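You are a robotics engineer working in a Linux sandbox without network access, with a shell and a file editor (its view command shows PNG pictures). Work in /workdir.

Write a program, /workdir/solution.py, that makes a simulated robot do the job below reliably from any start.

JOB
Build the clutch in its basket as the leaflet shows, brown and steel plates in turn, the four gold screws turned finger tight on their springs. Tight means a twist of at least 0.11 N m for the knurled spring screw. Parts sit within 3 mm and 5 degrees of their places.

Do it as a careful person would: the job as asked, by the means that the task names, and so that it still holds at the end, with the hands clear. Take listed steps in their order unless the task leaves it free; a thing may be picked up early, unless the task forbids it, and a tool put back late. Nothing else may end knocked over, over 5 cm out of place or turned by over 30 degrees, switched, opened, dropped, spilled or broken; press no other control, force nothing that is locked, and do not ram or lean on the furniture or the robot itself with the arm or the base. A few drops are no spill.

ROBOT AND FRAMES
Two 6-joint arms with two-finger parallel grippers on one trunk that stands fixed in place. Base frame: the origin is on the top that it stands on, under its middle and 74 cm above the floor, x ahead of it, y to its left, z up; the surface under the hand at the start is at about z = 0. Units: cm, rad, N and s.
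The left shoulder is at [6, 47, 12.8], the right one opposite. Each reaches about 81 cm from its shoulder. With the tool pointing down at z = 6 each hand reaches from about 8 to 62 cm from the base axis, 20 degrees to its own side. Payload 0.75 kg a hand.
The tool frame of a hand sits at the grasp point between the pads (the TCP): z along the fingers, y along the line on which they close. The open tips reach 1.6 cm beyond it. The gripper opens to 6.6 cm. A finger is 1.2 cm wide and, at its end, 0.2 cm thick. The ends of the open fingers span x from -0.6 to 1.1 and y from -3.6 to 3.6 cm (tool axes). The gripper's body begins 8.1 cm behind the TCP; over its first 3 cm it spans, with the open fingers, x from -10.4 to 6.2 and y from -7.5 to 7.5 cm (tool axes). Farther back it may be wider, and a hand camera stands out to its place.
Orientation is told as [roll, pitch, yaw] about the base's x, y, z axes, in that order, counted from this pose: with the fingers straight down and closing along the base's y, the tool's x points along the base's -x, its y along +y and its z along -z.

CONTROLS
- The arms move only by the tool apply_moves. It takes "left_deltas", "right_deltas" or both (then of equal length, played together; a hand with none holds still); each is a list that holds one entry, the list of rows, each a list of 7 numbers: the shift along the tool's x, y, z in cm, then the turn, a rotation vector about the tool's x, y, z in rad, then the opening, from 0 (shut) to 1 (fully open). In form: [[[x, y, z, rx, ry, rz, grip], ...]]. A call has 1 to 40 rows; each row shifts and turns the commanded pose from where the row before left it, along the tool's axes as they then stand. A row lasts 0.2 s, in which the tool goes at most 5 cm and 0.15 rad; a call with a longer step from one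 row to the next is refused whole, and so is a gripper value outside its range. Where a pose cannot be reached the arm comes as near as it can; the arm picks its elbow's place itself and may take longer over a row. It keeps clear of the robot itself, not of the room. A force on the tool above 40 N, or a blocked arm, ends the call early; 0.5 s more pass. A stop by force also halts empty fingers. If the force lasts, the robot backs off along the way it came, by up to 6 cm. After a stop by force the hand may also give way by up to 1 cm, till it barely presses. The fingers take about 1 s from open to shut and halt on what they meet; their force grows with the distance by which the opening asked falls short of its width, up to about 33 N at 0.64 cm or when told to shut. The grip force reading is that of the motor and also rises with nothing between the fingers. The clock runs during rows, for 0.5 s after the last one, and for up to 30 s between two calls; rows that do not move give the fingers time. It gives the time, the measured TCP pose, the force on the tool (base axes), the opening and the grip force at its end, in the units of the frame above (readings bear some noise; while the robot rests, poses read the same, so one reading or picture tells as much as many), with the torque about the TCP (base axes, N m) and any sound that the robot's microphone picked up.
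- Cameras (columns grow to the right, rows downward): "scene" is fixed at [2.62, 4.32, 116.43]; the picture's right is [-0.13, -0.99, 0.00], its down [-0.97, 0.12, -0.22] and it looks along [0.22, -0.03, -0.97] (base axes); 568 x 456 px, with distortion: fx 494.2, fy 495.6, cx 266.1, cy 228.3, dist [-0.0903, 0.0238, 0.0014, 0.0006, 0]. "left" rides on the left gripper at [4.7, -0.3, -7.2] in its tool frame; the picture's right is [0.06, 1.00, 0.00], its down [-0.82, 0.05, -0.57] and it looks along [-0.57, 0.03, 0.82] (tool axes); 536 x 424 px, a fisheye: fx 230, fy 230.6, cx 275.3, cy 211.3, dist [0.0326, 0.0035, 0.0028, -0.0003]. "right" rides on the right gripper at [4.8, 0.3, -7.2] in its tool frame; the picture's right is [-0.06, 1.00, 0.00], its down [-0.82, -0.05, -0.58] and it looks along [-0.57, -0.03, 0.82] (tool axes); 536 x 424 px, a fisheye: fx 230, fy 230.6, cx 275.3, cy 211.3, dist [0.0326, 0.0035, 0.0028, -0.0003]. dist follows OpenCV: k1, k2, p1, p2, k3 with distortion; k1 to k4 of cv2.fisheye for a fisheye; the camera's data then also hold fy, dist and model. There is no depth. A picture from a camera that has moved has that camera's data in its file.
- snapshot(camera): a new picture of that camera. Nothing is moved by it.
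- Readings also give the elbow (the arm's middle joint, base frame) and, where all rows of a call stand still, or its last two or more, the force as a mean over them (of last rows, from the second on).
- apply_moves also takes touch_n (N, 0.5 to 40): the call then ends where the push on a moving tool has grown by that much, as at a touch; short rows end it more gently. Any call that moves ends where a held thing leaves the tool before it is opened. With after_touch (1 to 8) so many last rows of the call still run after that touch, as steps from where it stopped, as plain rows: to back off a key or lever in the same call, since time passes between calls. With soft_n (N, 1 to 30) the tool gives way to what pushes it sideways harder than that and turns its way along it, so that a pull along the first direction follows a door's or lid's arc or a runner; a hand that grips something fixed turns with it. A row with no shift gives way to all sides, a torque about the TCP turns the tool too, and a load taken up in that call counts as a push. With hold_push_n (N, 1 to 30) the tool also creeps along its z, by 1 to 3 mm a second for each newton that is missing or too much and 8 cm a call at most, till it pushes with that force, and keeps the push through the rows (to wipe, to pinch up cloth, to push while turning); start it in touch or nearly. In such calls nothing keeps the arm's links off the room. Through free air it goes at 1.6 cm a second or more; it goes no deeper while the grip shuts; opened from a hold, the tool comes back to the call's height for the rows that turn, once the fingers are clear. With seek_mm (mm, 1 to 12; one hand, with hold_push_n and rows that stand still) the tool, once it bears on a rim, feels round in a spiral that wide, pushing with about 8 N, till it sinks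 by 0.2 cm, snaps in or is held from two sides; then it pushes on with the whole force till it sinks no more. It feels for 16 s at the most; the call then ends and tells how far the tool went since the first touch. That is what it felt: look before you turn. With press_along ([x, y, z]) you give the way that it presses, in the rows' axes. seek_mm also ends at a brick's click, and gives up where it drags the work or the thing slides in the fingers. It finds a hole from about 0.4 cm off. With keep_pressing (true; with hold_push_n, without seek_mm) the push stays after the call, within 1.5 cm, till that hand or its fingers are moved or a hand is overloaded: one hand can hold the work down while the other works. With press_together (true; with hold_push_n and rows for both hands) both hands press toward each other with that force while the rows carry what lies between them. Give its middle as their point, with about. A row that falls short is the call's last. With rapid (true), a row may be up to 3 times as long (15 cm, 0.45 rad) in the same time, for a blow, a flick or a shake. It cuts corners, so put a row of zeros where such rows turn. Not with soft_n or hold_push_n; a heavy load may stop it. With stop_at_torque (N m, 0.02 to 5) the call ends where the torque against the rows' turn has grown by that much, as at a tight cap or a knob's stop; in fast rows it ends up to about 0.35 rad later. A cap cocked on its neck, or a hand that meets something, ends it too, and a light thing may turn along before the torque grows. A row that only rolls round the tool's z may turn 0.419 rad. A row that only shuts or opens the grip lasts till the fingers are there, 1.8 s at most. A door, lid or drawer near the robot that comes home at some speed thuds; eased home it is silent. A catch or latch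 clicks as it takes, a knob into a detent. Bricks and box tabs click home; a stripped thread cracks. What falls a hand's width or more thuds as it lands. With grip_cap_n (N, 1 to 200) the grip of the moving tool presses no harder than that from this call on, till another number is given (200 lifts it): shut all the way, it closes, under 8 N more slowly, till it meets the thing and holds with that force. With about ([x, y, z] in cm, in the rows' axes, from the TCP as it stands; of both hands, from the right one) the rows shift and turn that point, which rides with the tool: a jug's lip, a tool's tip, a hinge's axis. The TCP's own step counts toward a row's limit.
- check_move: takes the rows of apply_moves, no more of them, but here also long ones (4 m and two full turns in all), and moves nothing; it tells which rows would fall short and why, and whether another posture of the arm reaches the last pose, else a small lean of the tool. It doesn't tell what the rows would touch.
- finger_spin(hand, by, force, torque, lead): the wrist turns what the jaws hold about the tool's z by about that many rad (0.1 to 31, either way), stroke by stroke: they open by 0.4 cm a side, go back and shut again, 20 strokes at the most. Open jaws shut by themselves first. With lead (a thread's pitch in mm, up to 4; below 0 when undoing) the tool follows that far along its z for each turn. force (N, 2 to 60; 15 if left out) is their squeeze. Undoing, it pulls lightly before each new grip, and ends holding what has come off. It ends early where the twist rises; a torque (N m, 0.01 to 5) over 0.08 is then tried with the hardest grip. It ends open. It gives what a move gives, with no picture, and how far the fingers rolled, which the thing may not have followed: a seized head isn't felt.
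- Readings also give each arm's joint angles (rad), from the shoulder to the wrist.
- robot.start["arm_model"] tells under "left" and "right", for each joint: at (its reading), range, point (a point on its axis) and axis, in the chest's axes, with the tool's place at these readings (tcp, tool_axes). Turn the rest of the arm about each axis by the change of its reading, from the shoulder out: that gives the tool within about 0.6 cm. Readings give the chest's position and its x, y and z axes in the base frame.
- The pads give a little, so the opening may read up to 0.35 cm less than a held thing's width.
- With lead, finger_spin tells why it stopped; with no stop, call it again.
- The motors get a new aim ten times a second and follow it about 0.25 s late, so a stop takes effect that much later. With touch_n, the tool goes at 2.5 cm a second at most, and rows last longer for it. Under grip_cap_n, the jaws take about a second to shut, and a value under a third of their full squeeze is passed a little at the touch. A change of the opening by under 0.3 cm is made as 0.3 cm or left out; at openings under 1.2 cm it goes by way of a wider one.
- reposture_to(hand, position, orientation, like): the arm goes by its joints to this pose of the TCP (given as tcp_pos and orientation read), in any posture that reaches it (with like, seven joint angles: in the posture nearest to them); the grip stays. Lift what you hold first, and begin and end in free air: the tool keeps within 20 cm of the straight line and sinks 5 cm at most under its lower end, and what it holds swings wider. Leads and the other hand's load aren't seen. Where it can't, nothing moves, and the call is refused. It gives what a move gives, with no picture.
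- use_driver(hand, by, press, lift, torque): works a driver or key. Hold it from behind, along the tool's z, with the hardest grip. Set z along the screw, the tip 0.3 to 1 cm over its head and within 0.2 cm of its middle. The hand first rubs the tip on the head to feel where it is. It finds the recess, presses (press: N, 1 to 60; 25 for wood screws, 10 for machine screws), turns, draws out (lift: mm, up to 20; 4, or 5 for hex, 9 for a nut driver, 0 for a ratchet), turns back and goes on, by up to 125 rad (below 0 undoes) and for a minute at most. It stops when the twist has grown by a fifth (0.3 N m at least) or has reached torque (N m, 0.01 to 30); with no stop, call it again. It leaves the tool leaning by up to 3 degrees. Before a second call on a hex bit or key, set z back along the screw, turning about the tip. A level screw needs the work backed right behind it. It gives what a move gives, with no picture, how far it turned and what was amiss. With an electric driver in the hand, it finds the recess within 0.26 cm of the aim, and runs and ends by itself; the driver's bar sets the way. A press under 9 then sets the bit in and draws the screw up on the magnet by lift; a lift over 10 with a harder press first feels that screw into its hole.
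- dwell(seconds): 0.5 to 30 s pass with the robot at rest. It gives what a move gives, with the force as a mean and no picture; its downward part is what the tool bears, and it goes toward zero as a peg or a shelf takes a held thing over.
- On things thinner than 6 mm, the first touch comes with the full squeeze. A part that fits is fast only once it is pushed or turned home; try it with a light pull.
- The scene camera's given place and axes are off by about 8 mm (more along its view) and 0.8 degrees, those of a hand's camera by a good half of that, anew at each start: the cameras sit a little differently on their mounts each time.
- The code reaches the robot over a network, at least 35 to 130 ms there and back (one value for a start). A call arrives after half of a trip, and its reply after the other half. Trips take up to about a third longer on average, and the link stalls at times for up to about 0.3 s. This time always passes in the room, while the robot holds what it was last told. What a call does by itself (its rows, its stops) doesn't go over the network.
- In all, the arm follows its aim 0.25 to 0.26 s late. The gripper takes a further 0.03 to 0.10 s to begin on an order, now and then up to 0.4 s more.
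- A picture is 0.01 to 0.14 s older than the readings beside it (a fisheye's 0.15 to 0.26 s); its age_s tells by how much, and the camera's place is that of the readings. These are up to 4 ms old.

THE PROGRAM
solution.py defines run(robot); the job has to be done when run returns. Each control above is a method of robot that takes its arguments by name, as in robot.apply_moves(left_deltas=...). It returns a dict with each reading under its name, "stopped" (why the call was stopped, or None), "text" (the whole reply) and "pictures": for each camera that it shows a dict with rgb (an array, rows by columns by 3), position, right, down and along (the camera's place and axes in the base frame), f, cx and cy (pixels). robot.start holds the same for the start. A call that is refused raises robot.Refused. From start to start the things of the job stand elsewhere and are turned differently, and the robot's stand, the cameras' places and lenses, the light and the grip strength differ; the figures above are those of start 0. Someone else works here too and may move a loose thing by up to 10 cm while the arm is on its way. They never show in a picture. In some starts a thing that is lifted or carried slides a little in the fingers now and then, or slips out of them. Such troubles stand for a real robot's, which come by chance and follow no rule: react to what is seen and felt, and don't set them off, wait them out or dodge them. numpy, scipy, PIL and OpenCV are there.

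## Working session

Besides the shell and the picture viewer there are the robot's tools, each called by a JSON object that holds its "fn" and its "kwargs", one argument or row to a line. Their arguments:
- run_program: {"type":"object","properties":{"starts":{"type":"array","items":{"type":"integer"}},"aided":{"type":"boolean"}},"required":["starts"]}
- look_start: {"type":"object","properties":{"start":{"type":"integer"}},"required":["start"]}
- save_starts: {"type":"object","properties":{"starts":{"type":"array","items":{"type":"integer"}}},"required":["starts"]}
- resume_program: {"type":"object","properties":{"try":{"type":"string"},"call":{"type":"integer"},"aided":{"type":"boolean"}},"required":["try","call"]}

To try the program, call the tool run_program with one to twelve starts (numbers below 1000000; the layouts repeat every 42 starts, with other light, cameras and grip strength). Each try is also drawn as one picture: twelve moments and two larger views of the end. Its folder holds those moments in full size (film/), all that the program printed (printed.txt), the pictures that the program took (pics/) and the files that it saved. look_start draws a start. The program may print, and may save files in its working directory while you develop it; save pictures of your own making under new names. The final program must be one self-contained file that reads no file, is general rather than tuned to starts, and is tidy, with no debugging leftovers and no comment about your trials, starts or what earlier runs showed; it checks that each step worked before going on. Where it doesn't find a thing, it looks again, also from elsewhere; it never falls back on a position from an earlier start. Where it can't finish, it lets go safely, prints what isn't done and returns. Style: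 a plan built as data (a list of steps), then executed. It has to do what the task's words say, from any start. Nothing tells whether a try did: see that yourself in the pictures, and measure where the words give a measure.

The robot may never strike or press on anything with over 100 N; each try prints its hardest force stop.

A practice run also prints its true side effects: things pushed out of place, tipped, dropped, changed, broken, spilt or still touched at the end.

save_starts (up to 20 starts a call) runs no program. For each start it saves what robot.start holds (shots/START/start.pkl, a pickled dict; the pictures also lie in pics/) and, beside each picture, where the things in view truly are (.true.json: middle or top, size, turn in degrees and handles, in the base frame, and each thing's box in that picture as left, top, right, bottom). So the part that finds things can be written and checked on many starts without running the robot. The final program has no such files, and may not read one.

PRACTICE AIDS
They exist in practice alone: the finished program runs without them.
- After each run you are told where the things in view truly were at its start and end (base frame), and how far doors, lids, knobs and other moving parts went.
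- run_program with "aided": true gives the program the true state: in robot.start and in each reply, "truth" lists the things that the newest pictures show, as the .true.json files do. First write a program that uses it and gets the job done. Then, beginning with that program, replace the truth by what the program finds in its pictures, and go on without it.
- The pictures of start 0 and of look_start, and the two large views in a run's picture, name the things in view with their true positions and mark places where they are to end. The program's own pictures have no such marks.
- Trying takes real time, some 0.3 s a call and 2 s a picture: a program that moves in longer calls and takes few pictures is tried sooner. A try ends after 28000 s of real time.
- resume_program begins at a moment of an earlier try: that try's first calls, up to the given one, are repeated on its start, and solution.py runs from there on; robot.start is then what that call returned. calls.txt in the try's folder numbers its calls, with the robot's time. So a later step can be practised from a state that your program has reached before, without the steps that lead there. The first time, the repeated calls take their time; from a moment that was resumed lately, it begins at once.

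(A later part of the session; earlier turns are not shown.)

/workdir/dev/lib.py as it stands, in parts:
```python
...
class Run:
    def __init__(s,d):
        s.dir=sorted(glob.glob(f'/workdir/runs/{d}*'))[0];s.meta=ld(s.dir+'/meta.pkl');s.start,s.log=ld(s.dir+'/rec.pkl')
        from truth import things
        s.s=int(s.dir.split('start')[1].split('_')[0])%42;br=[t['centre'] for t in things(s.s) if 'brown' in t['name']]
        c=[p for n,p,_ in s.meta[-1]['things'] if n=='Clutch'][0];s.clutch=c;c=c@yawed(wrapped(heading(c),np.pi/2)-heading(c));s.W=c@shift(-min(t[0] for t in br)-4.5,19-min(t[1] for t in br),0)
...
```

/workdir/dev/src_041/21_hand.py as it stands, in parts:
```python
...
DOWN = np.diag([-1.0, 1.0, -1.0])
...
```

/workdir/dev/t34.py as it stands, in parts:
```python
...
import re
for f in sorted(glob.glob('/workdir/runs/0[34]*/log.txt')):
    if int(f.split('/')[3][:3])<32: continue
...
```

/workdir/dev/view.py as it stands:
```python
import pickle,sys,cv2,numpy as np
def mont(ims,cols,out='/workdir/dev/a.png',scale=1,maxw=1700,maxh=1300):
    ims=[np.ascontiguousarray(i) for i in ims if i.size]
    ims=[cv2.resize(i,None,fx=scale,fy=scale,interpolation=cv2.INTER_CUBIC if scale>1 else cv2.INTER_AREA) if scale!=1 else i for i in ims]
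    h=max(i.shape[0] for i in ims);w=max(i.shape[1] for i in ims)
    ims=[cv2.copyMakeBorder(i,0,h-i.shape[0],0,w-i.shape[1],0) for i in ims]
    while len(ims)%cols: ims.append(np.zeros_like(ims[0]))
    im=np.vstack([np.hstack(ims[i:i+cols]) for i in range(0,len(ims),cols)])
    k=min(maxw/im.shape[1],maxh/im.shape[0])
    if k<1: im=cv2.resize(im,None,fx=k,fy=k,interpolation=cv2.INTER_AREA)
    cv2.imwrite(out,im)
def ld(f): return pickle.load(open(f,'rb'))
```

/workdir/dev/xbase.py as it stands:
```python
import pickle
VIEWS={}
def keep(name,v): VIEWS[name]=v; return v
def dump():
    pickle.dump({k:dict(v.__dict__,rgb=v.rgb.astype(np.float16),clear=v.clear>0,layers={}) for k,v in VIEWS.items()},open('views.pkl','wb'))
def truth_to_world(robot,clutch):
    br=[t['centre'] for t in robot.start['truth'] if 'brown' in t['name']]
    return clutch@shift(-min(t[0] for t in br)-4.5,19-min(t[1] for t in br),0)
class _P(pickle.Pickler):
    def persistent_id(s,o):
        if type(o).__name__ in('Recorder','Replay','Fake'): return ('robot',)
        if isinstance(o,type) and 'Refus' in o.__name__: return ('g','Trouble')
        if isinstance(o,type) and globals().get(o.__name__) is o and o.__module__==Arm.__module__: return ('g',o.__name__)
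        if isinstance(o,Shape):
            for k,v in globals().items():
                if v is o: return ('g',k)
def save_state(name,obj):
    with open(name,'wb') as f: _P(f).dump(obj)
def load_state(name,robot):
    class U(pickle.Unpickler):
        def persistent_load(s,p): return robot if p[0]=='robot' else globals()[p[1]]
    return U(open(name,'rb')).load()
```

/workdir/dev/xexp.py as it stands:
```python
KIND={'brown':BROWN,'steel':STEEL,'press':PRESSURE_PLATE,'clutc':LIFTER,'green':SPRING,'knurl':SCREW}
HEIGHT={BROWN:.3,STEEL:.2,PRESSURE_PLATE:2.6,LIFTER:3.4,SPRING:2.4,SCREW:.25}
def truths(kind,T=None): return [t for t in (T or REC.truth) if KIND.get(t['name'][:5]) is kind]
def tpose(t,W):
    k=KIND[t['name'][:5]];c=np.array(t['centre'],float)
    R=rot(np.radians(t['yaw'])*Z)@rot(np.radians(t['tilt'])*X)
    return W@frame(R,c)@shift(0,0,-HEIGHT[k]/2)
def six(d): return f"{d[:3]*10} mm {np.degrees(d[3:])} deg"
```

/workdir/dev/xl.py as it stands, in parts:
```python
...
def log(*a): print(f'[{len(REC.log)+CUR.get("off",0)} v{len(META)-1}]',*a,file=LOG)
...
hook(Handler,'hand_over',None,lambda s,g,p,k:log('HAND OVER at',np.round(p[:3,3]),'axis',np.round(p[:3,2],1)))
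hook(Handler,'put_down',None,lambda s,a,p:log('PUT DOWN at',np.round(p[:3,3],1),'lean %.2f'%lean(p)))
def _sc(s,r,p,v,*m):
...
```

View /workdir/dev/a.png

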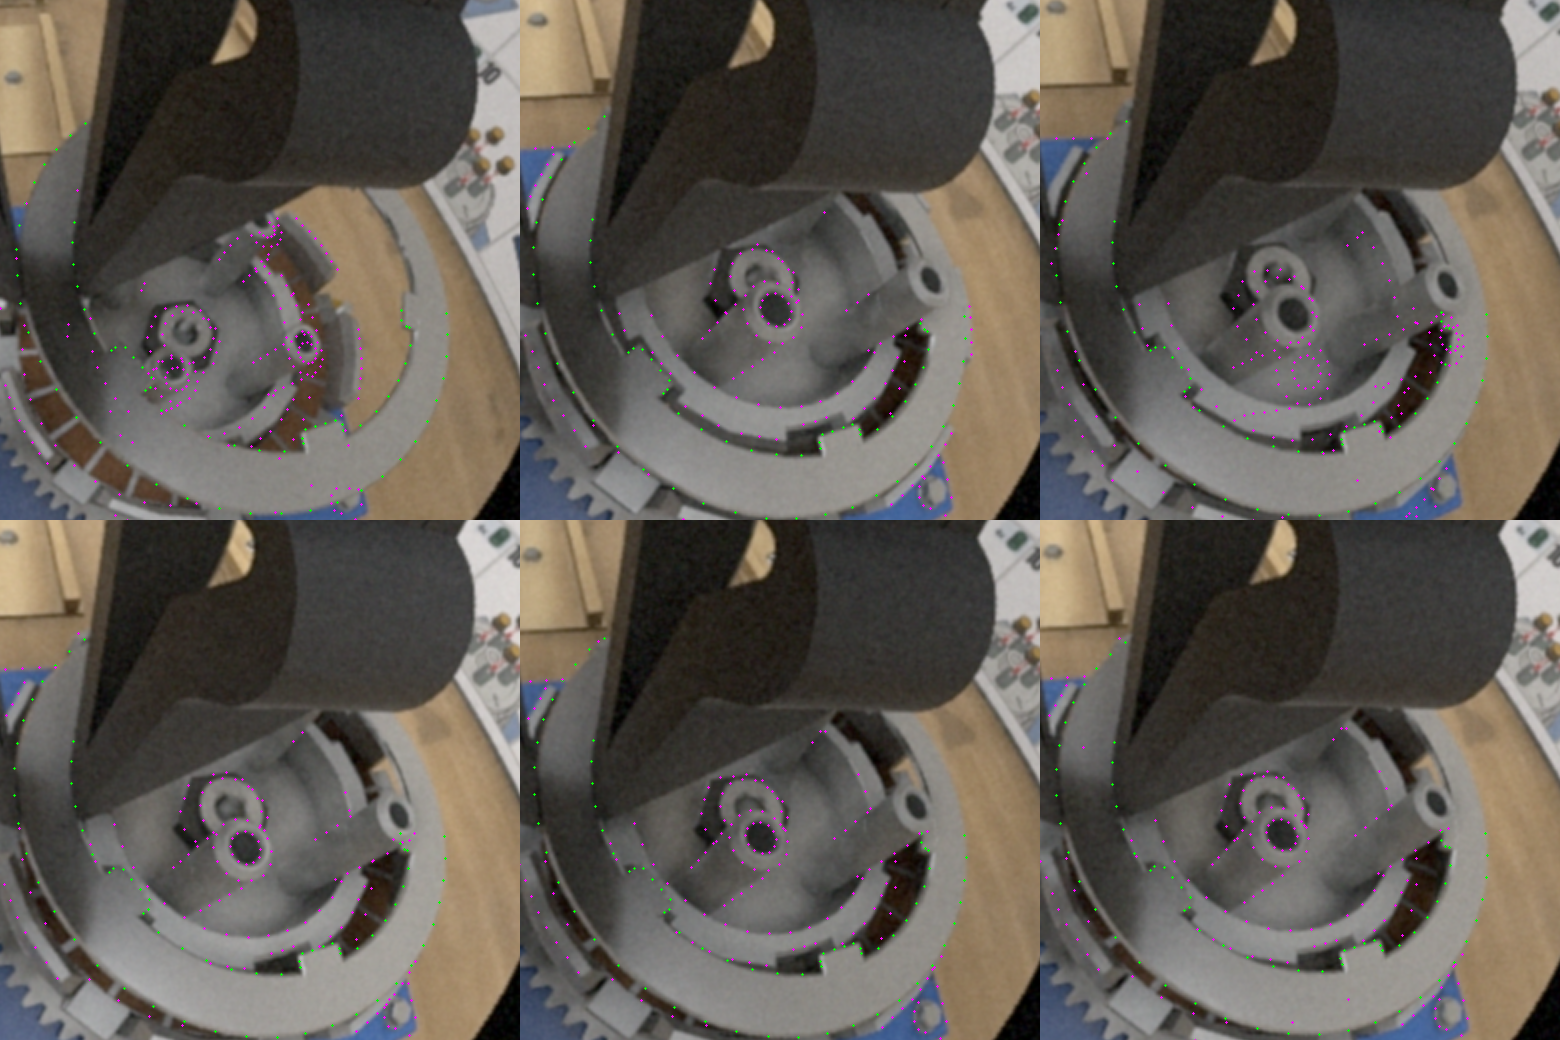

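```bash
cd /workdir/dev; cat > t37.py <<'E'
import glob,re,collections
import numpy as np
rows=[]
for f in sorted(glob.glob('/workdir/runs/0[234]*/log.txt')):
    if int(f.split('/')[3][:3])<24: continue
    L=open(f).read().split('\n');step=''
    for i,l in enumerate(L):
        if '=====' in l: step=l.split('===== ')[1].split(' t ')[0]
        if step.endswith('plate') and 'lowered True' in l and 'part at' in L[i-1]:
            p=[float(x) for x in re.findall(r'-?\d+\.\d*',L[i-1].split('part at')[1])]
            rest=[]
            for x in L[i+1:]:
                if '=====' in x or 'PICK' in x: break
                rest.append(x)
            ok=not any('TROUBLE' in x for x in rest)
            g=[x for x in L[:i] if '] grasp' in x]
            rows.append((f.split('/')[3],step,step.split()[-2],p,ok,g[-1].split('of ')[1].split()[0] if g else '', [x for x in L[:i] if 'INSERT' in x][-1].split('] ')[1]))
for k in('brown','steel','pressure'):
    R=[r for r in rows if r[2]==k];h=np.array([r[3][2] for r in R])
    print(k,len(R),'hist',np.histogram(h,[55,62,64,66,68,70,72,74,76,80])[0],'widths',collections.Counter((r[5],r[3][2]>68.5,r[3][2]>71) for r in R))
for r in rows:
    if not r[4]: print(r)
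E
python t37.py
```

```text
brown 161 hist [  0   1   5  26 103  20   6   0   0] widths Counter({('1.97', True, False): 76, ('1.97', False, False): 72, ('1.97', True, True): 13})
steel 109 hist [ 0  0  5 16 48 14 22  4  0] widths Counter({('1.17', True, True): 26, ('1.17', False, False): 25, ('1.17', True, False): 24, ('1.55', True, False): 18, ('1.55', False, False): 12, ('1.55', True, True): 4})
pressure 52 hist [15 25  3  1  6  2  0  0  0] widths Counter({('2.58', False, False): 44, ('2.58', True, False): 7, ('2.58', True, True): 1})
('027_start19', 'second brown plate', 'brown', [-0.5, 0.2, 73.2, -1.0, -0.5, 0.3], False, '1.97', 'INSERT left slope 0.17')
('030_start11', 'second brown plate', 'brown', [0.1, -0.7, 73.0, 0.8, -0.6, -0.2], False, '1.97', 'INSERT left slope 0.05')
('031_start20', 'first steel plate', 'steel', [0.3, 0.2, 73.5, 1.2, 0.8, -0.5], False, '1.17', 'INSERT left slope 0.14')
('031_start20', 'first steel plate', 'steel', [-0.3, 0.4, 73.5, 0.7, 0.0, 0.1], False, '1.17', 'INSERT right slope 0.20')
('031_start20', 'first steel plate', 'steel', [0.3, 0.7, 74.1, 0.0, 0.8, -0.5], False, '1.17', 'INSERT right slope 0.04')
('031_start20', 'first steel plate', 'steel', [0.5, 0.3, 73.0, -0.5, 0.1, 0.2], False, '1.17', 'INSERT right slope 0.20')
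```

```bash
cd /workdir/runs/042_start308488; python - <<'E'
import glob,cv2,numpy as np
fs=['324_right','327_right','330_right','360_left','366_right','393_right','415_left','467_right','588_right']
ims=[cv2.imread('pics/'+f+'.png')[::-1,::-1].copy() for f in fs]
ims=[(255*(i/255.)**.8).astype(np.uint8) for i in ims]
for f,i in zip(fs,ims): cv2.putText(i,f,(5,20),0,.6,(0,255,0),1)
cv2.imwrite('/workdir/dev/b.png',np.vstack([np.hstack(ims[k:k+3]) for k in (0,3,6)]))
E
```

```text
(no output)
```

View /workdir/dev/b.png

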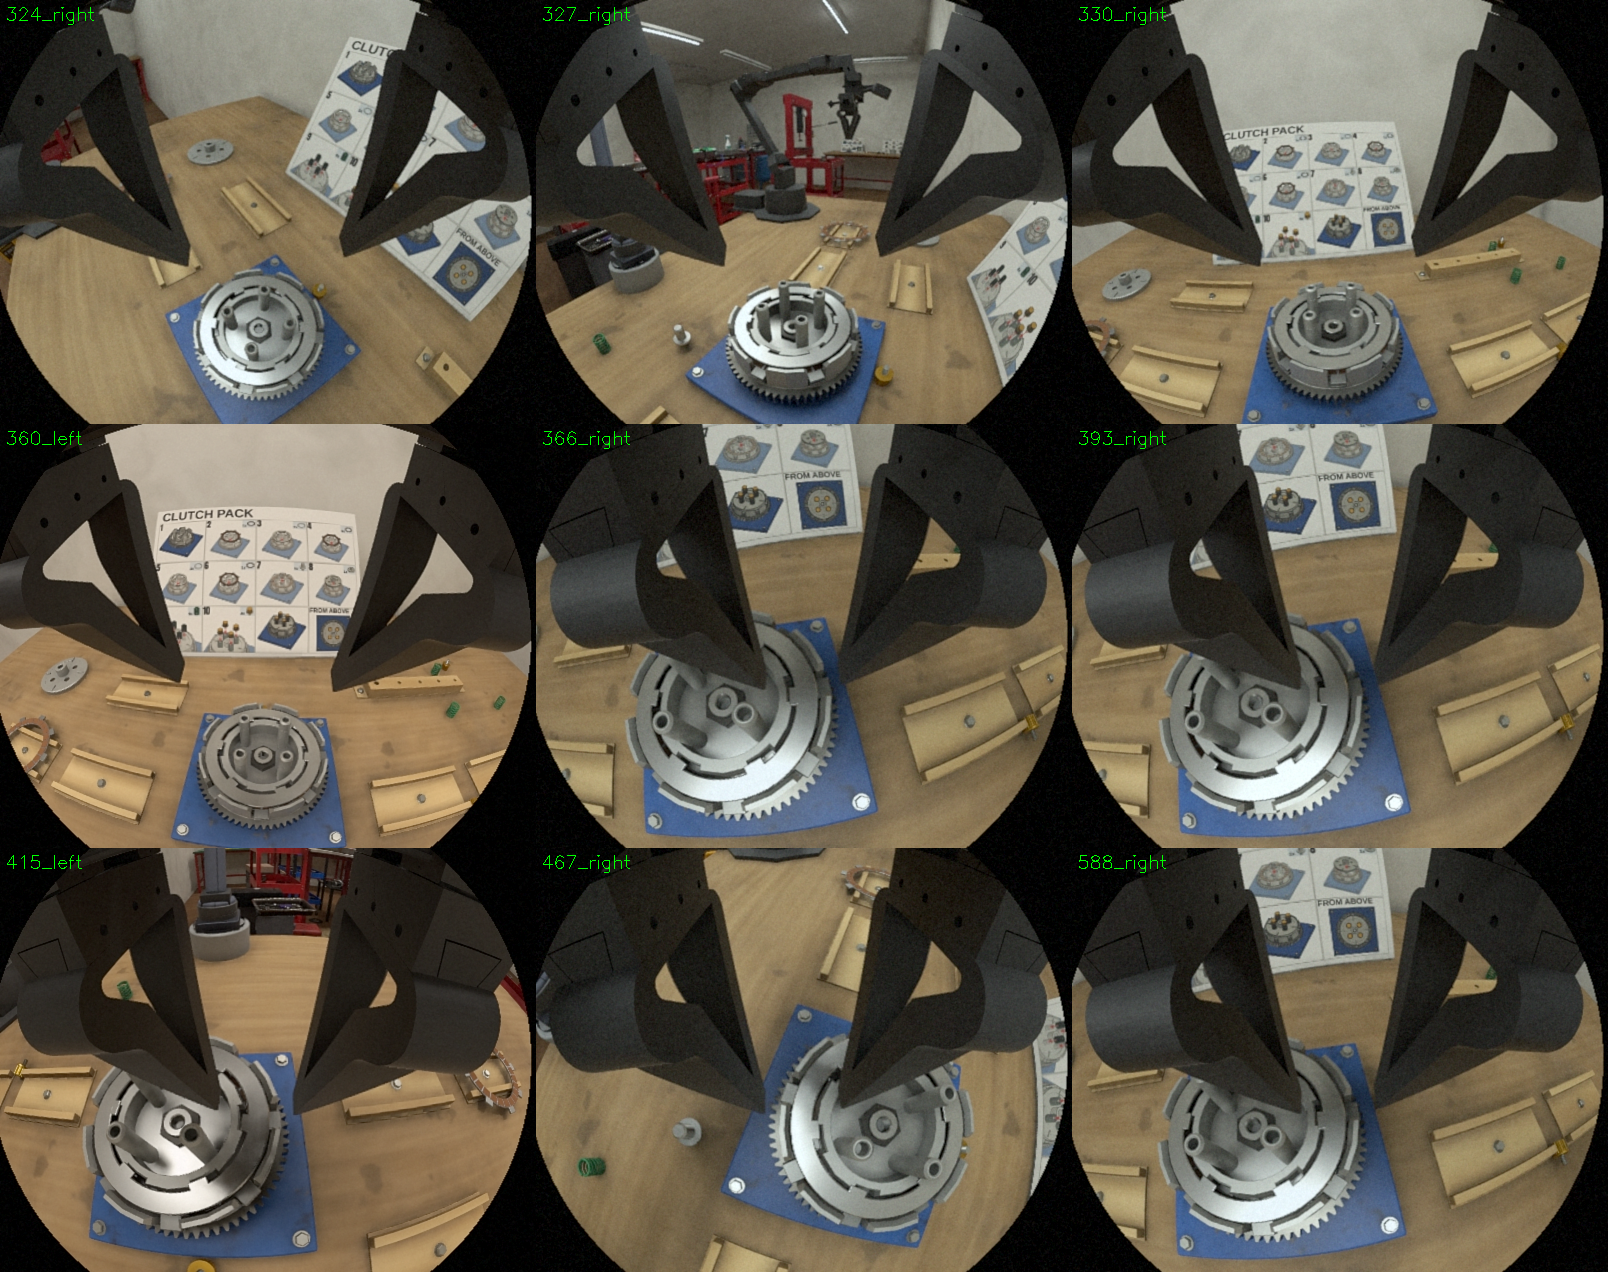

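```bash
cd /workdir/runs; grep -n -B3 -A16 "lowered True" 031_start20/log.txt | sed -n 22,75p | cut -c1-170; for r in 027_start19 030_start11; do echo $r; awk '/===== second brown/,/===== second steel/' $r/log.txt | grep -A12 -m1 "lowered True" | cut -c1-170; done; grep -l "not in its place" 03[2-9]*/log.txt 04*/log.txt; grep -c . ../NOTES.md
```

```text
166-[831 v199]  clutch (0.3 -0.2 -0.3 mm|0.0 0.2 -0.0) 0.93 n153 part at (0.3 0.2 73.5 mm|1.2 0.8 -0.4)
167-[832 v200] hold (0.0 -0.0 -0.0 mm|-0.0 0.0 -0.0) w 1.04 [9] max 0.83 n71 truth err [ 0.9 -1.  -0.8] tilt 1/2 yaw 149
168-[832 v200]  clutch (0.3 -0.1 -0.3 mm|0.0 0.2 -0.0) 0.94 n152 part at (0.3 0.2 73.5 mm|1.2 0.8 -0.5)
169:[832 v200] lowered True
170-[838 v201]  clutch (0.2 0.3 -0.5 mm|0.1 0.1 -0.1) 0.89 n367
171-[838 v201] settled (-0.2 0.2 3.2 mm|1.9 -0.0 0.1) 0.68 0.65 0.64 0.51 0.55 0.59 n99 truth err [ -1.2  -0.8 -10.8] tilt 16/2 yaw 148
172-[842 v203]  clutch (0.1 0.1 -0.1 mm|0.0 0.0 0.0) 0.90 n445
173-[842 v203] settled (-0.2 -0.2 12.5 mm|-3.8 6.4 0.3) 0.68 0.65 0.79 0.81 0.79 0.78 n101 truth err [-1.1 -1.1 -1.5] tilt 16/7 yaw 148
174-[842 v203]  clutch (-0.2 0.2 -0.3 mm|-0.1 0.1 -0.0) 0.88 n427
175-[842 v203] settled (1.1 1.7 14.5 mm|-3.5 3.0 -0.0) 0.56 0.65 0.64 0.65 0.66 0.58 n121 truth err [0.1 0.8 0.5] tilt 16/5 yaw 148
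176-[842 v203] TROUBLE the steel plate is not in its place in ['run', 'g', 'carry_out', 'advance', 'confirm'] 0.56 0.65 0.64 0.65 0.66 0.58 n121
177-[845 v203] anchor left True moved [-0.2  0.2  2.6]
178-[864 v209] fallen steel plate 6 views score 0.77 [0.1 0.1 6.5] truth err [-0.2  0.1  0.4] tilt 16/16 yaw 148
179-[870 v211] locate steel plate [23.1  0.3  6.4] score 0.74 truth err [-0.1  0.8 -0.6] tilt 16/17 yaw 148
180-[870 v211] route 5.2 direct
181-[870 v211] PICK steel plate right [23.1  0.3  6.4] slope 0.28 upper True table False open 2.8
182-[874 v212] spot (-0.6 0.7 -0.0 mm|-0.7 0.3 0.1) 0.78 0.78 n104 truth err [-0.4 -0.1 -0.4] tilt 16/16 yaw 148
183-[879 v212] grasp right w 1.07 of 1.17 miss (-0.4 0.5 2.1 mm|0.9 -0.9 -0.4)
184-[881 v213] hold (-0.8 0.1 -5.3 mm|-0.2 3.8 -3.8) w 1.04 [162] max 0.85 n74 truth err [ 0.3 -0.9 -0.4] tilt 19/18 yaw 144
185-[881 v213] INSERT right slope 0.20
--
191-[890 v216]  clutch (-0.1 -0.0 -0.2 mm|-0.1 -0.0 -0.0) 0.83 n221 part at (-0.4 0.4 73.5 mm|0.9 0.0 0.1)
192-[891 v217] hold (0.0 -0.0 0.0 mm|0.0 0.2 0.0) w 1.04 [9] max 0.79 n72 truth err [-0.5 -0.5 -0.7] tilt 1/1 yaw 150
193-[891 v217]  clutch (-0.1 0.0 -0.1 mm|-0.1 -0.0 -0.0) 0.85 n221 part at (-0.3 0.4 73.5 mm|0.7 0.0 0.1)
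194:[891 v217] lowered True
195-[897 v218]  clutch (-0.2 -0.1 -0.1 mm|-0.1 -0.1 -0.0) 0.87 n359
196-[897 v218] settled (1.0 0.3 11.3 mm|-3.7 8.0 -0.4) 0.56 0.59 0.77 0.70 0.69 0.52 n103 truth err [ 0.1 -0.6 -0.8] tilt 14/9 yaw 148
197-[902 v220]  clutch (0.1 -0.1 -0.2 mm|-0.1 -0.1 0.1) 0.89 n442
198-[902 v220] settled (-0.1 1.4 9.1 mm|-4.1 11.5 -0.7) 0.59 0.71 0.84 0.82 0.67 0.63 n111 truth err [-0.9  0.5 -2.9] tilt 14/12 yaw 148
199-[902 v220]  clutch (-0.2 0.3 0.1 mm|-0.1 0.0 -0.0) 0.89 n401
200-[902 v220] settled (-0.3 -0.0 -1.6 mm|4.8 -0.8 -0.1) 0.49 0.46 0.48 0.55 0.56 0.55 n82 truth err [ -1.3  -1.1 -13.6] tilt 14/5 yaw 148
201-[902 v220] TROUBLE the steel plate is not in its place in ['run', 'g', 'carry_out', 'advance', 'confirm'] 0.49 0.46 0.48 0.55 0.56 0.55 n82
202-[926 v226] fallen steel plate 6 views score 0.79 [0.1 0.1 6.3] truth err [-0.5 -0.1  0.3] tilt 14/14 yaw 148
203-[930 v227] anchor right True moved [ 0.5  1.2 -2.6]
204-[932 v228] locate steel plate [23.   0.3  6.2] score 0.80 truth err [-0.8  0.8 -1. ] tilt 14/14 yaw 148
205-[932 v228] route 6.7 direct
206-[932 v228] PICK steel plate right [23.   0.3  6.2] slope 0.24 upper True table False open 2.2
207-[936 v229] spot (-0.2 0.1 -0.0 mm|-0.3 -0.8 0.2) 0.87 0.86 n87 truth err [-0.8  0.6 -1. ] tilt 14/13 yaw 148
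208-[942 v229] grasp right w 1.04 of 1.17 miss (-1.7 -0.8 0.1 mm|-1.0 0.5 0.1)
209-[944 v230] hold (0.0 -0.0 -1.1 mm|-1.1 -0.5 0.6) w 1.04 [9] max 0.88 n73 truth err [ 0.1  0.4 -0.4] tilt 12/12 yaw 148
210-[944 v230] INSERT right slope 0.04
--
214-[949 v232]  clutch (-0.4 0.5 -0.2 mm|0.1 -0.1 0.0) 0.82 n233 part at (0.5 0.7 73.4 mm|-0.0 0.2 -0.2)
215-[950 v233] hold (0.4 -0.2 1.2 mm|0.5 0.2 -0.4) w 1.04 [9] max 0.83 n72 truth err [-0.3  1.1  0.9] tilt 1/1 yaw 150
216-[950 v233]  clutch (-0.4 0.5 -0.2 mm|0.1 -0.1 0.0) 0.83 n230 part at (0.3 0.7 74.1 mm|0.0 0.8 -0.5)
217:[950 v233] lowered True
218-[956 v234]  clutch (-0.0 -0.0 -0.2 mm|-0.1 -0.2 -0.0) 0.85 n388
219-[956 v234] settled (0.1 -0.6 3.5 mm|-3.7 5.5 0.9) 0.54 0.48 0.56 0.47 0.48 0.55 n103 truth err [-0.8 -0.5 -9.5] tilt 15/7 yaw 148
220-[961 v236]  clutch (0.3 -0.0 0.1 mm|-0.2 -0.0 -0.0) 0.90 n430
221-[961 v236] settled (0.4 0.6 11.6 mm|-3.1 11.5 -1.0) 0.65 0.59 0.79 0.65 0.67 0.61 n124 truth err [-0.4  0.7 -1.4] tilt 15/12 yaw 148
222-[961 v236]  clutch (-0.1 -0.0 0.1 mm|-0.2 0.1 -0.1) 0.85 n402
223-[961 v236] settled (0.9 0.1 15.8 mm|0.5 4.1 0.8) 0.46 0.46 0.43 0.42 0.55 0.55 n71 truth err [-0.1  0.   2.8] tilt 15/4 yaw 148
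224-[961 v236] TROUBLE the steel plate is not in its place in ['run', 'g', 'carry_out', 'advance', 'confirm'] 0.46 0.46 0.43 0.42 0.55 0.55 n71
225-[962 v236] anchor right True moved [0.3 0.9 1.7]
027_start19
[204 v71] lowered True
[209 v71] TROUBLE the left arm fell short of its aim in ['insert', 'rise', 'g', 'move', 'follow'] [9] max 0.72 n98
[214 v72]  clutch (0.8 -0.8 0.8 mm|-0.2 -0.1 -0.1) 0.93 n360
[214 v72] settled (-0.3 0.5 -1.0 mm|-0.3 0.4 0.6) 0.81 0.81 0.54 0.50 0.45 n127 truth err [-0.7 -0.6 -0.5] tilt 0/0 yaw 90
[214 v72] ===== second steel plate t 393.4 cpu 40
030_start11
[317 v88] lowered True
[323 v89]  clutch (-0.2 0.0 -0.3 mm|0.0 0.0 -0.1) 0.89 n343
[323 v89] settled (-0.4 -0.1 12.2 mm|-3.2 3.8 -0.6) 0.48 0.53 0.55 0.56 0.56 n126 truth err [ 1.   0.3 -9.3] tilt 19/5 yaw 180
[328 v91]  clutch (0.4 0.7 -0.0 mm|0.1 -0.0 -0.1) 0.78 n389
[328 v91] settled (0.0 0.2 -0.2 mm|-3.0 0.2 0.8) 0.55 0.53 0.56 0.58 0.51 n126 truth err [ 0.3 -0.   5.3] tilt 0/3 yaw -180
[328 v91]  clutch (-0.9 -0.1 -0.1 mm|-0.0 0.2 0.0) 0.87 n428
[328 v91] settled (0.1 0.7 2.2 mm|-6.2 0.5 -0.6) 0.71 0.61 0.63 0.63 0.56 n139 truth err [ 0.8 -0.1  7.7] tilt 0/6 yaw -180
[328 v91] TROUBLE the brown plate has not gone home in ['run', 'g', 'carry_out', 'advance', 'confirm'] 0.71 0.61 0.63 0.63 0.56 n139
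[336 v93] locate brown plate [32.9  0.7  5.5] score 0.48 truth err [-0.2  0.2  6.6] tilt 0/10 yaw -180
[348 v97] locate brown plate [33.2  0.4  6. ] score 0.48 truth err [ 2.6 -2.5 12. ] tilt 0/2 yaw -180
[360 v101] loose [('pressu', 42.4, 38.5, 0.6), ('steel ', 21.0, -15.4, 0.8), ('spring', 53.0, -13.9, 1.4), ('spring', 37.6, -36.3, 1.3), ('spring', 42.7, -25.2, 1.3), ('s
[399 v114] anchor left True moved [-1.6  0.7 -1. ]
[431 v125] loose [('pressu', 42.4, 38.5, 0.6), ('steel ', 21.0, -15.4, 0.8), ('spring', 53.0, -13.9, 1.4), ('spring', 37.6, -36.3, 1.3), ('spring', 42.7, -25.2, 1.3), ('s
038_start2273/log.txt
038_start2359/log.txt
21
```

```bash
cd /workdir/dev; cat > t38.py <<'E'
from lib import *
import re
rows=[]
for f in sorted(glob.glob('/workdir/runs/0[34]*/log.txt')):
    if int(f.split('/')[3][:3])<32: continue
    L=open(f).read().split('\n');step='';meta=ld(f.replace('log.txt','meta.pkl'))
    for i,l in enumerate(L):
        if '=====' in l: step=l.split('===== ')[1].split(' t ')[0]
        if step.startswith('screw') and 'INSERT' in l:
            seg=[]
            for x in L[i+1:]:
                if '=====' in x or 'INSERT' in x or 'PUT DOWN' in x or 'PICK' in x: break
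                seg.append(x)
            vs=[int(re.match(r'\[\d+ v(\d+)',x).group(1)) for x in seg if 'part at' in x]
            if not vs: continue
            a=meta[vs[min(1,len(vs)-1)]]['angles']
            rows.append((round(a[2],2),float(l.split('slope ')[1]),round(a[4],2),len(vs),sum('lowered False' in x for x in seg),sum('TROUBLE' in x for x in seg),f.split('/')[3],step))
rows.sort()
for r in rows[:28]: print(r)
A=np.array([r[:6] for r in rows])
for lo,hi in((0,.8),(.8,1),(1,1.2),(1.2,1.5),(1.5,3)):
    k=(A[:,0]>=lo)&(A[:,0]<hi);print(lo,hi,k.sum(),A[k,3:].mean(0))
for lo,hi in((0,.2),(.2,.35),(.35,1)):
    k=(A[:,1]>=lo)&(A[:,1]<hi);print('slope',lo,hi,k.sum(),A[k,3:].mean(0))
E
python t38.py; cd ../runs; for r in 038_start2273 038_start2359; do grep -B5 -A4 "not in its place" $r/log.txt | cut -c1-170; done
```

```text
(np.float64(0.68), 0.29, np.float64(1.37), 8, 0, 0, '035_start39', 'screw 1')
(np.float64(0.72), 0.11, np.float64(1.58), 8, 0, 0, '036_start166', 'screw 1')
(np.float64(0.73), 0.42, np.float64(1.22), 6, 0, 0, '043_start68310', 'screw 4')
(np.float64(0.75), 0.43, np.float64(1.22), 7, 0, 1, '040_start60', 'screw 4')
(np.float64(0.76), 0.44, np.float64(1.2), 7, 0, 0, '037_start1740', 'screw 4')
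(np.float64(0.77), 0.1, np.float64(1.51), 8, 0, 0, '043_start308488', 'screw 4')
(np.float64(0.77), 0.33, np.float64(1.31), 4, 0, 0, '040_start81', 'screw 1')
(np.float64(0.78), 0.11, np.float64(1.51), 4, 0, 0, '036_start166', 'screw 4')
(np.float64(0.8), 0.09, np.float64(1.46), 8, 0, 0, '038_start2100', 'screw 4')
(np.float64(0.81), 0.09, np.float64(1.47), 8, 0, 0, '036_start462', 'screw 4')
(np.float64(0.82), 0.45, np.float64(1.11), 8, 0, 0, '040_start61', 'screw 3')
(np.float64(0.83), 0.08, np.float64(1.54), 3, 0, 0, '035_start32', 'screw 1')
(np.float64(0.83), 0.28, np.float64(1.38), 8, 0, 0, '035_start32', 'screw 4')
(np.float64(0.84), 0.14, np.float64(1.49), 8, 0, 0, '036_start579', 'screw 2')
(np.float64(0.84), 0.3, np.float64(1.3), 5, 0, 0, '040_start60', 'screw 1')
(np.float64(0.84), 0.31, np.float64(1.25), 4, 0, 0, '036_start733', 'screw 2')
(np.float64(0.84), 0.45, np.float64(1.21), 7, 0, 0, '036_start733', 'screw 1')
(np.float64(0.85), 0.12, np.float64(1.56), 5, 0, 0, '037_start1224', 'screw 3')
(np.float64(0.85), 0.3, np.float64(1.3), 6, 0, 0, '043_start68310', 'screw 1')
(np.float64(0.85), 0.33, np.float64(1.25), 4, 0, 0, '040_start174571', 'screw 2')
(np.float64(0.85), 0.47, np.float64(1.08), 8, 0, 0, '040_start174571', 'screw 3')
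(np.float64(0.86), 0.32, np.float64(1.34), 3, 0, 0, '037_start1331', 'screw 4')
(np.float64(0.88), 0.43, np.float64(1.14), 8, 0, 0, '040_start60', 'screw 3')
(np.float64(0.89), 0.13, np.float64(1.65), 8, 0, 0, '034_start27', 'screw 3')
(np.float64(0.9), 0.02, np.float64(1.55), 3, 0, 0, '037_start1589', 'screw 1')
(np.float64(0.9), 0.33, np.float64(1.39), 4, 0, 0, '037_start1331', 'screw 3')
(np.float64(0.91), 0.01, np.float64(1.57), 4, 0, 0, '035_start36', 'screw 3')
(np.float64(0.91), 0.07, np.float64(1.48), 7, 0, 0, '038_start2100', 'screw 2')
0 0.8 8 [6.5   0.    0.125]
0.8 1 47 [5.511 0.    0.   ]
1 1.2 53 [5.113 0.075 0.208]
1.2 1.5 38 [4.895 0.    0.921]
1.5 3 15 [5.8   0.2   1.067]
slope 0 0.2 115 [5.252 0.035 0.235]
slope 0.2 0.35 29 [5.379 0.069 1.172]
slope 0.35 1 17 [5.588 0.059 0.118]
[232 v65] settled False 0.78 0.79 0.77 0.53 0.51 n116 False
[232 v65]  clutch (-0.2 0.2 -0.1 mm|0.1 0.1 -0.0) 0.87/0.87 n432
[232 v65] settled False 0.85 0.66 0.63 0.67 0.54 n97 False
[232 v65]  clutch (0.8 0.1 0.1 mm|0.1 -0.1 0.0) 0.89/0.89 n366
[232 v65] settled False 0.77 0.57 0.55 0.56 0.53 n93 False
[232 v65] TROUBLE the brown plate is not in its place in ['run', 'g', 'carry_out', 'advance', 'confirm'] 0.77 0.57 0.55 0.56 0.53 n93
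[253 v71] fallen brown plate 6 views score 0.73 [4.4 3.7 5.1] truth err [-0.7 -0.3  0.5] tilt 33/33 yaw -144
[261 v73] locate brown plate [33.5  3.8  5. ] score 0.83 truth err [ 0.4 -0.2 -0.1] tilt 33/33 yaw -144
[261 v73] route 2.8 direct
[261 v73] PICK brown plate left [33.5  3.8  5. ] slope 0.51 upper True table False open 3.6
[353 v92] settled False 0.91 0.51 0.52 0.45 n103 False
[353 v92]  clutch (-0.6 -0.2 0.4 mm|-0.1 0.2 0.0) 0.91/0.92 n389
[353 v92] settled False 0.86 0.66 0.42 0.49 n100 False
[353 v92]  clutch (0.1 -0.8 -0.0 mm|-0.1 -0.1 -0.0) 0.88/0.89 n445
[353 v92] settled False 0.85 0.84 0.70 0.45 n142 False
[353 v92] TROUBLE the brown plate is not in its place in ['run', 'g', 'carry_out', 'advance', 'confirm'] 0.85 0.84 0.70 0.45 n142
[376 v98] fallen brown plate 6 views score 0.76 [11.9  4.1  1.1] truth err [-0.5 -0.4  0.2] tilt 9/9 yaw 175
[382 v100] locate brown plate [38.8  7.7  1.1] score 0.87 truth err [0.  0.4 0.3] tilt 9/9 yaw 175
[382 v100] route 1.2 direct
[382 v100] PICK brown plate left [38.8  7.7  1.1] slope 0.15 upper True table False open 3.6
```

```bash
cd /workdir/runs/042_start68310; cat printed.txt; ls pics/*.png | sed 's/pics.//; s/.png//' | sort -n | tail -52 | tr '\n' ' '; grep -v "apply_moves$\|snapshot$\|reposture_to$" calls.txt | head
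```

```text
third brown plate: the left arm was stopped: stopped in row 5 (left hand): the held thing left the tool; the commanded pose is now the measured one
screw 4: the screw does not go in
screw 4: the screw slipped out of the fingers
936_right 938_right 945_left 947_left 962_left 964_left 971_left 976_left 981_left 988_left 993_right 1082_right 1085_right 1089_right 1099_right 1101_right 1107_left 1109_left 1122_left 1124_left 1127_left 1133_left 1139_left 1144_right 1218_right 1221_right 1225_right 1234_right 1236_right 1243_left 1245_left 1259_left 1262_left 1270_left 1272_left 1279_left 1286_left 1293_left 1299_left 1304_left 1307_left 1314_left 1321_left 1326_left 1329_left 1336_left 1343_left 1349_left 1353_left 1363_left 1371_left 1375_right 
```

```bash
cd /workdir/runs/042_start68310; python - <<'E'
import glob,cv2,numpy as np
fs=sorted(glob.glob('pics/*_left.png')+glob.glob('pics/*_right.png'),key=lambda f:int(f.split('/')[1].split('_')[0]))
fs=[f for f in fs if int(f.split('/')[1].split('_')[0])>1259];print([f[5:-4] for f in fs])
ims=[cv2.imread(f)[::-1,::-1][170:370,160:360].copy() for f in fs]
ims=[(255*(i/255.)**.8).astype(np.uint8) for i in ims]
for f,i in zip(fs,ims): cv2.putText(i,f[5:-4],(5,15),0,.5,(0,255,0),1)
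ims+= [ims[0]*0]*(-len(ims)%7)
cv2.imwrite('/workdir/dev/b.png',np.vstack([np.hstack(ims[k:k+7]) for k in range(0,len(ims),7)]))
E
```

```text
['1262_left', '1270_left', '1272_left', '1279_left', '1286_left', '1293_left', '1299_left', '1304_left', '1307_left', '1314_left', '1321_left', '1326_left', '1329_left', '1336_left', '1343_left', '1349_left', '1353_left', '1363_left', '1371_left', '1375_right']
```

View /workdir/dev/b.png

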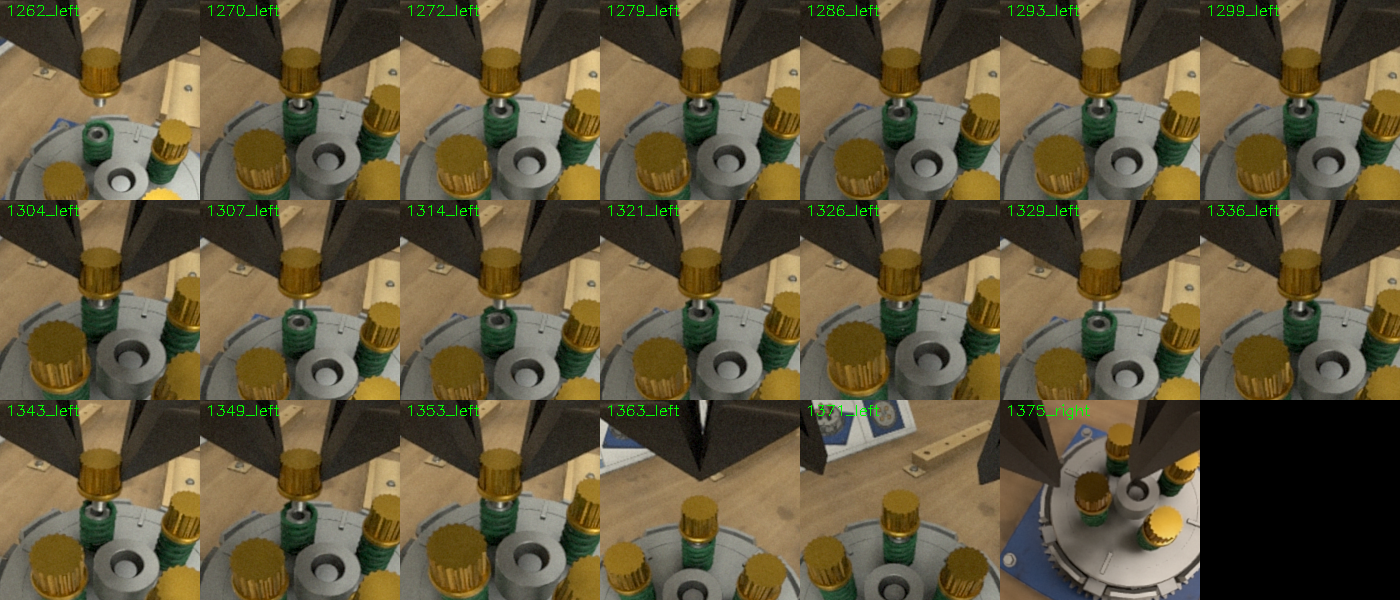

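```bash
cd /workdir; ls; ls src dev | head -150; wc -l src/*.py; diff -r src dev/src_041 && echo same
```

```text
dev
pics
runs
shots
solution.py
src
start0
dev:
a.png
a1.png
a2.png
b.png
ba0.py
base.py
build.py
calib1.pkl
calib1.py
calib2.pkl
calib2.py
calib3.py
cam.py
cams0.pkl
colours.pkl
colours.py
dims.py
dims2.py
dims3.py
e.py
e1.py
e2.py
e3.py
e4.py
fing.py
fing2.py
fing3.py
fing4.py
fric.py
g2.pkl
geo.py
geo2.py
kin.py
lagres.pkl
lib.py
mem.log
mem.sh
mkstate.py
mont.py
pm.py
rec.py
solution_032.py
solution_039.py
solution_041.py
src_027
src_030
src_031
src_033
src_039
src_041
src_old
steps.pkl
steps.py
sub.py
t.py
t10.py
t11.py
t12.py
t13.py
t14.py
t15.py
t16.py
t17.py
t18.py
t19.py
t2.py
t20.py
t21.py
t22.py
t23.py
t24.py
t25.py
t26.py
t27.py
t28.py
t29.py
t3.py
t30.py
t31.py
t32.py
t33.py
t34.py
t35.py
t36.py
t37.py
t38.py
t4.py
t5.py
t6.py
t7.py
t8.py
t9.py
tplan.py
truth.py
truth.txt
view.py
x1.py
x12.py
x2.py
x3.py
x4.py
x5.py
x6.py
x7.py
x8.py
xbase.py
xdrop.py
xexp.py
xl.py
xr.py
xs.py
xt.py

src:
00_geometry.py
10_camera.py
15_colours.py
20_shapes.py
21_hand.py
22_parts.py
25_clutch.py
30_arm.py
40_calibration.py
45_finding.py
46_fallen.py
50_world.py
55_lookout.py
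60_planning.py
70_skills.py
80_building.py
90_plan.py
   124 src/00_geometry.py
   173 src/10_camera.py
    69 src/15_colours.py
   176 src/20_shapes.py
    73 src/21_hand.py
   173 src/22_parts.py
    91 src/25_clutch.py
   307 src/30_arm.py
    73 src/40_calibration.py
   230 src/45_finding.py
    76 src/46_fallen.py
   131 src/50_world.py
   201 src/55_lookout.py
   212 src/60_planning.py
   272 src/70_skills.py
   117 src/80_building.py
    29 src/90_plan.py
  2527 total
same
```

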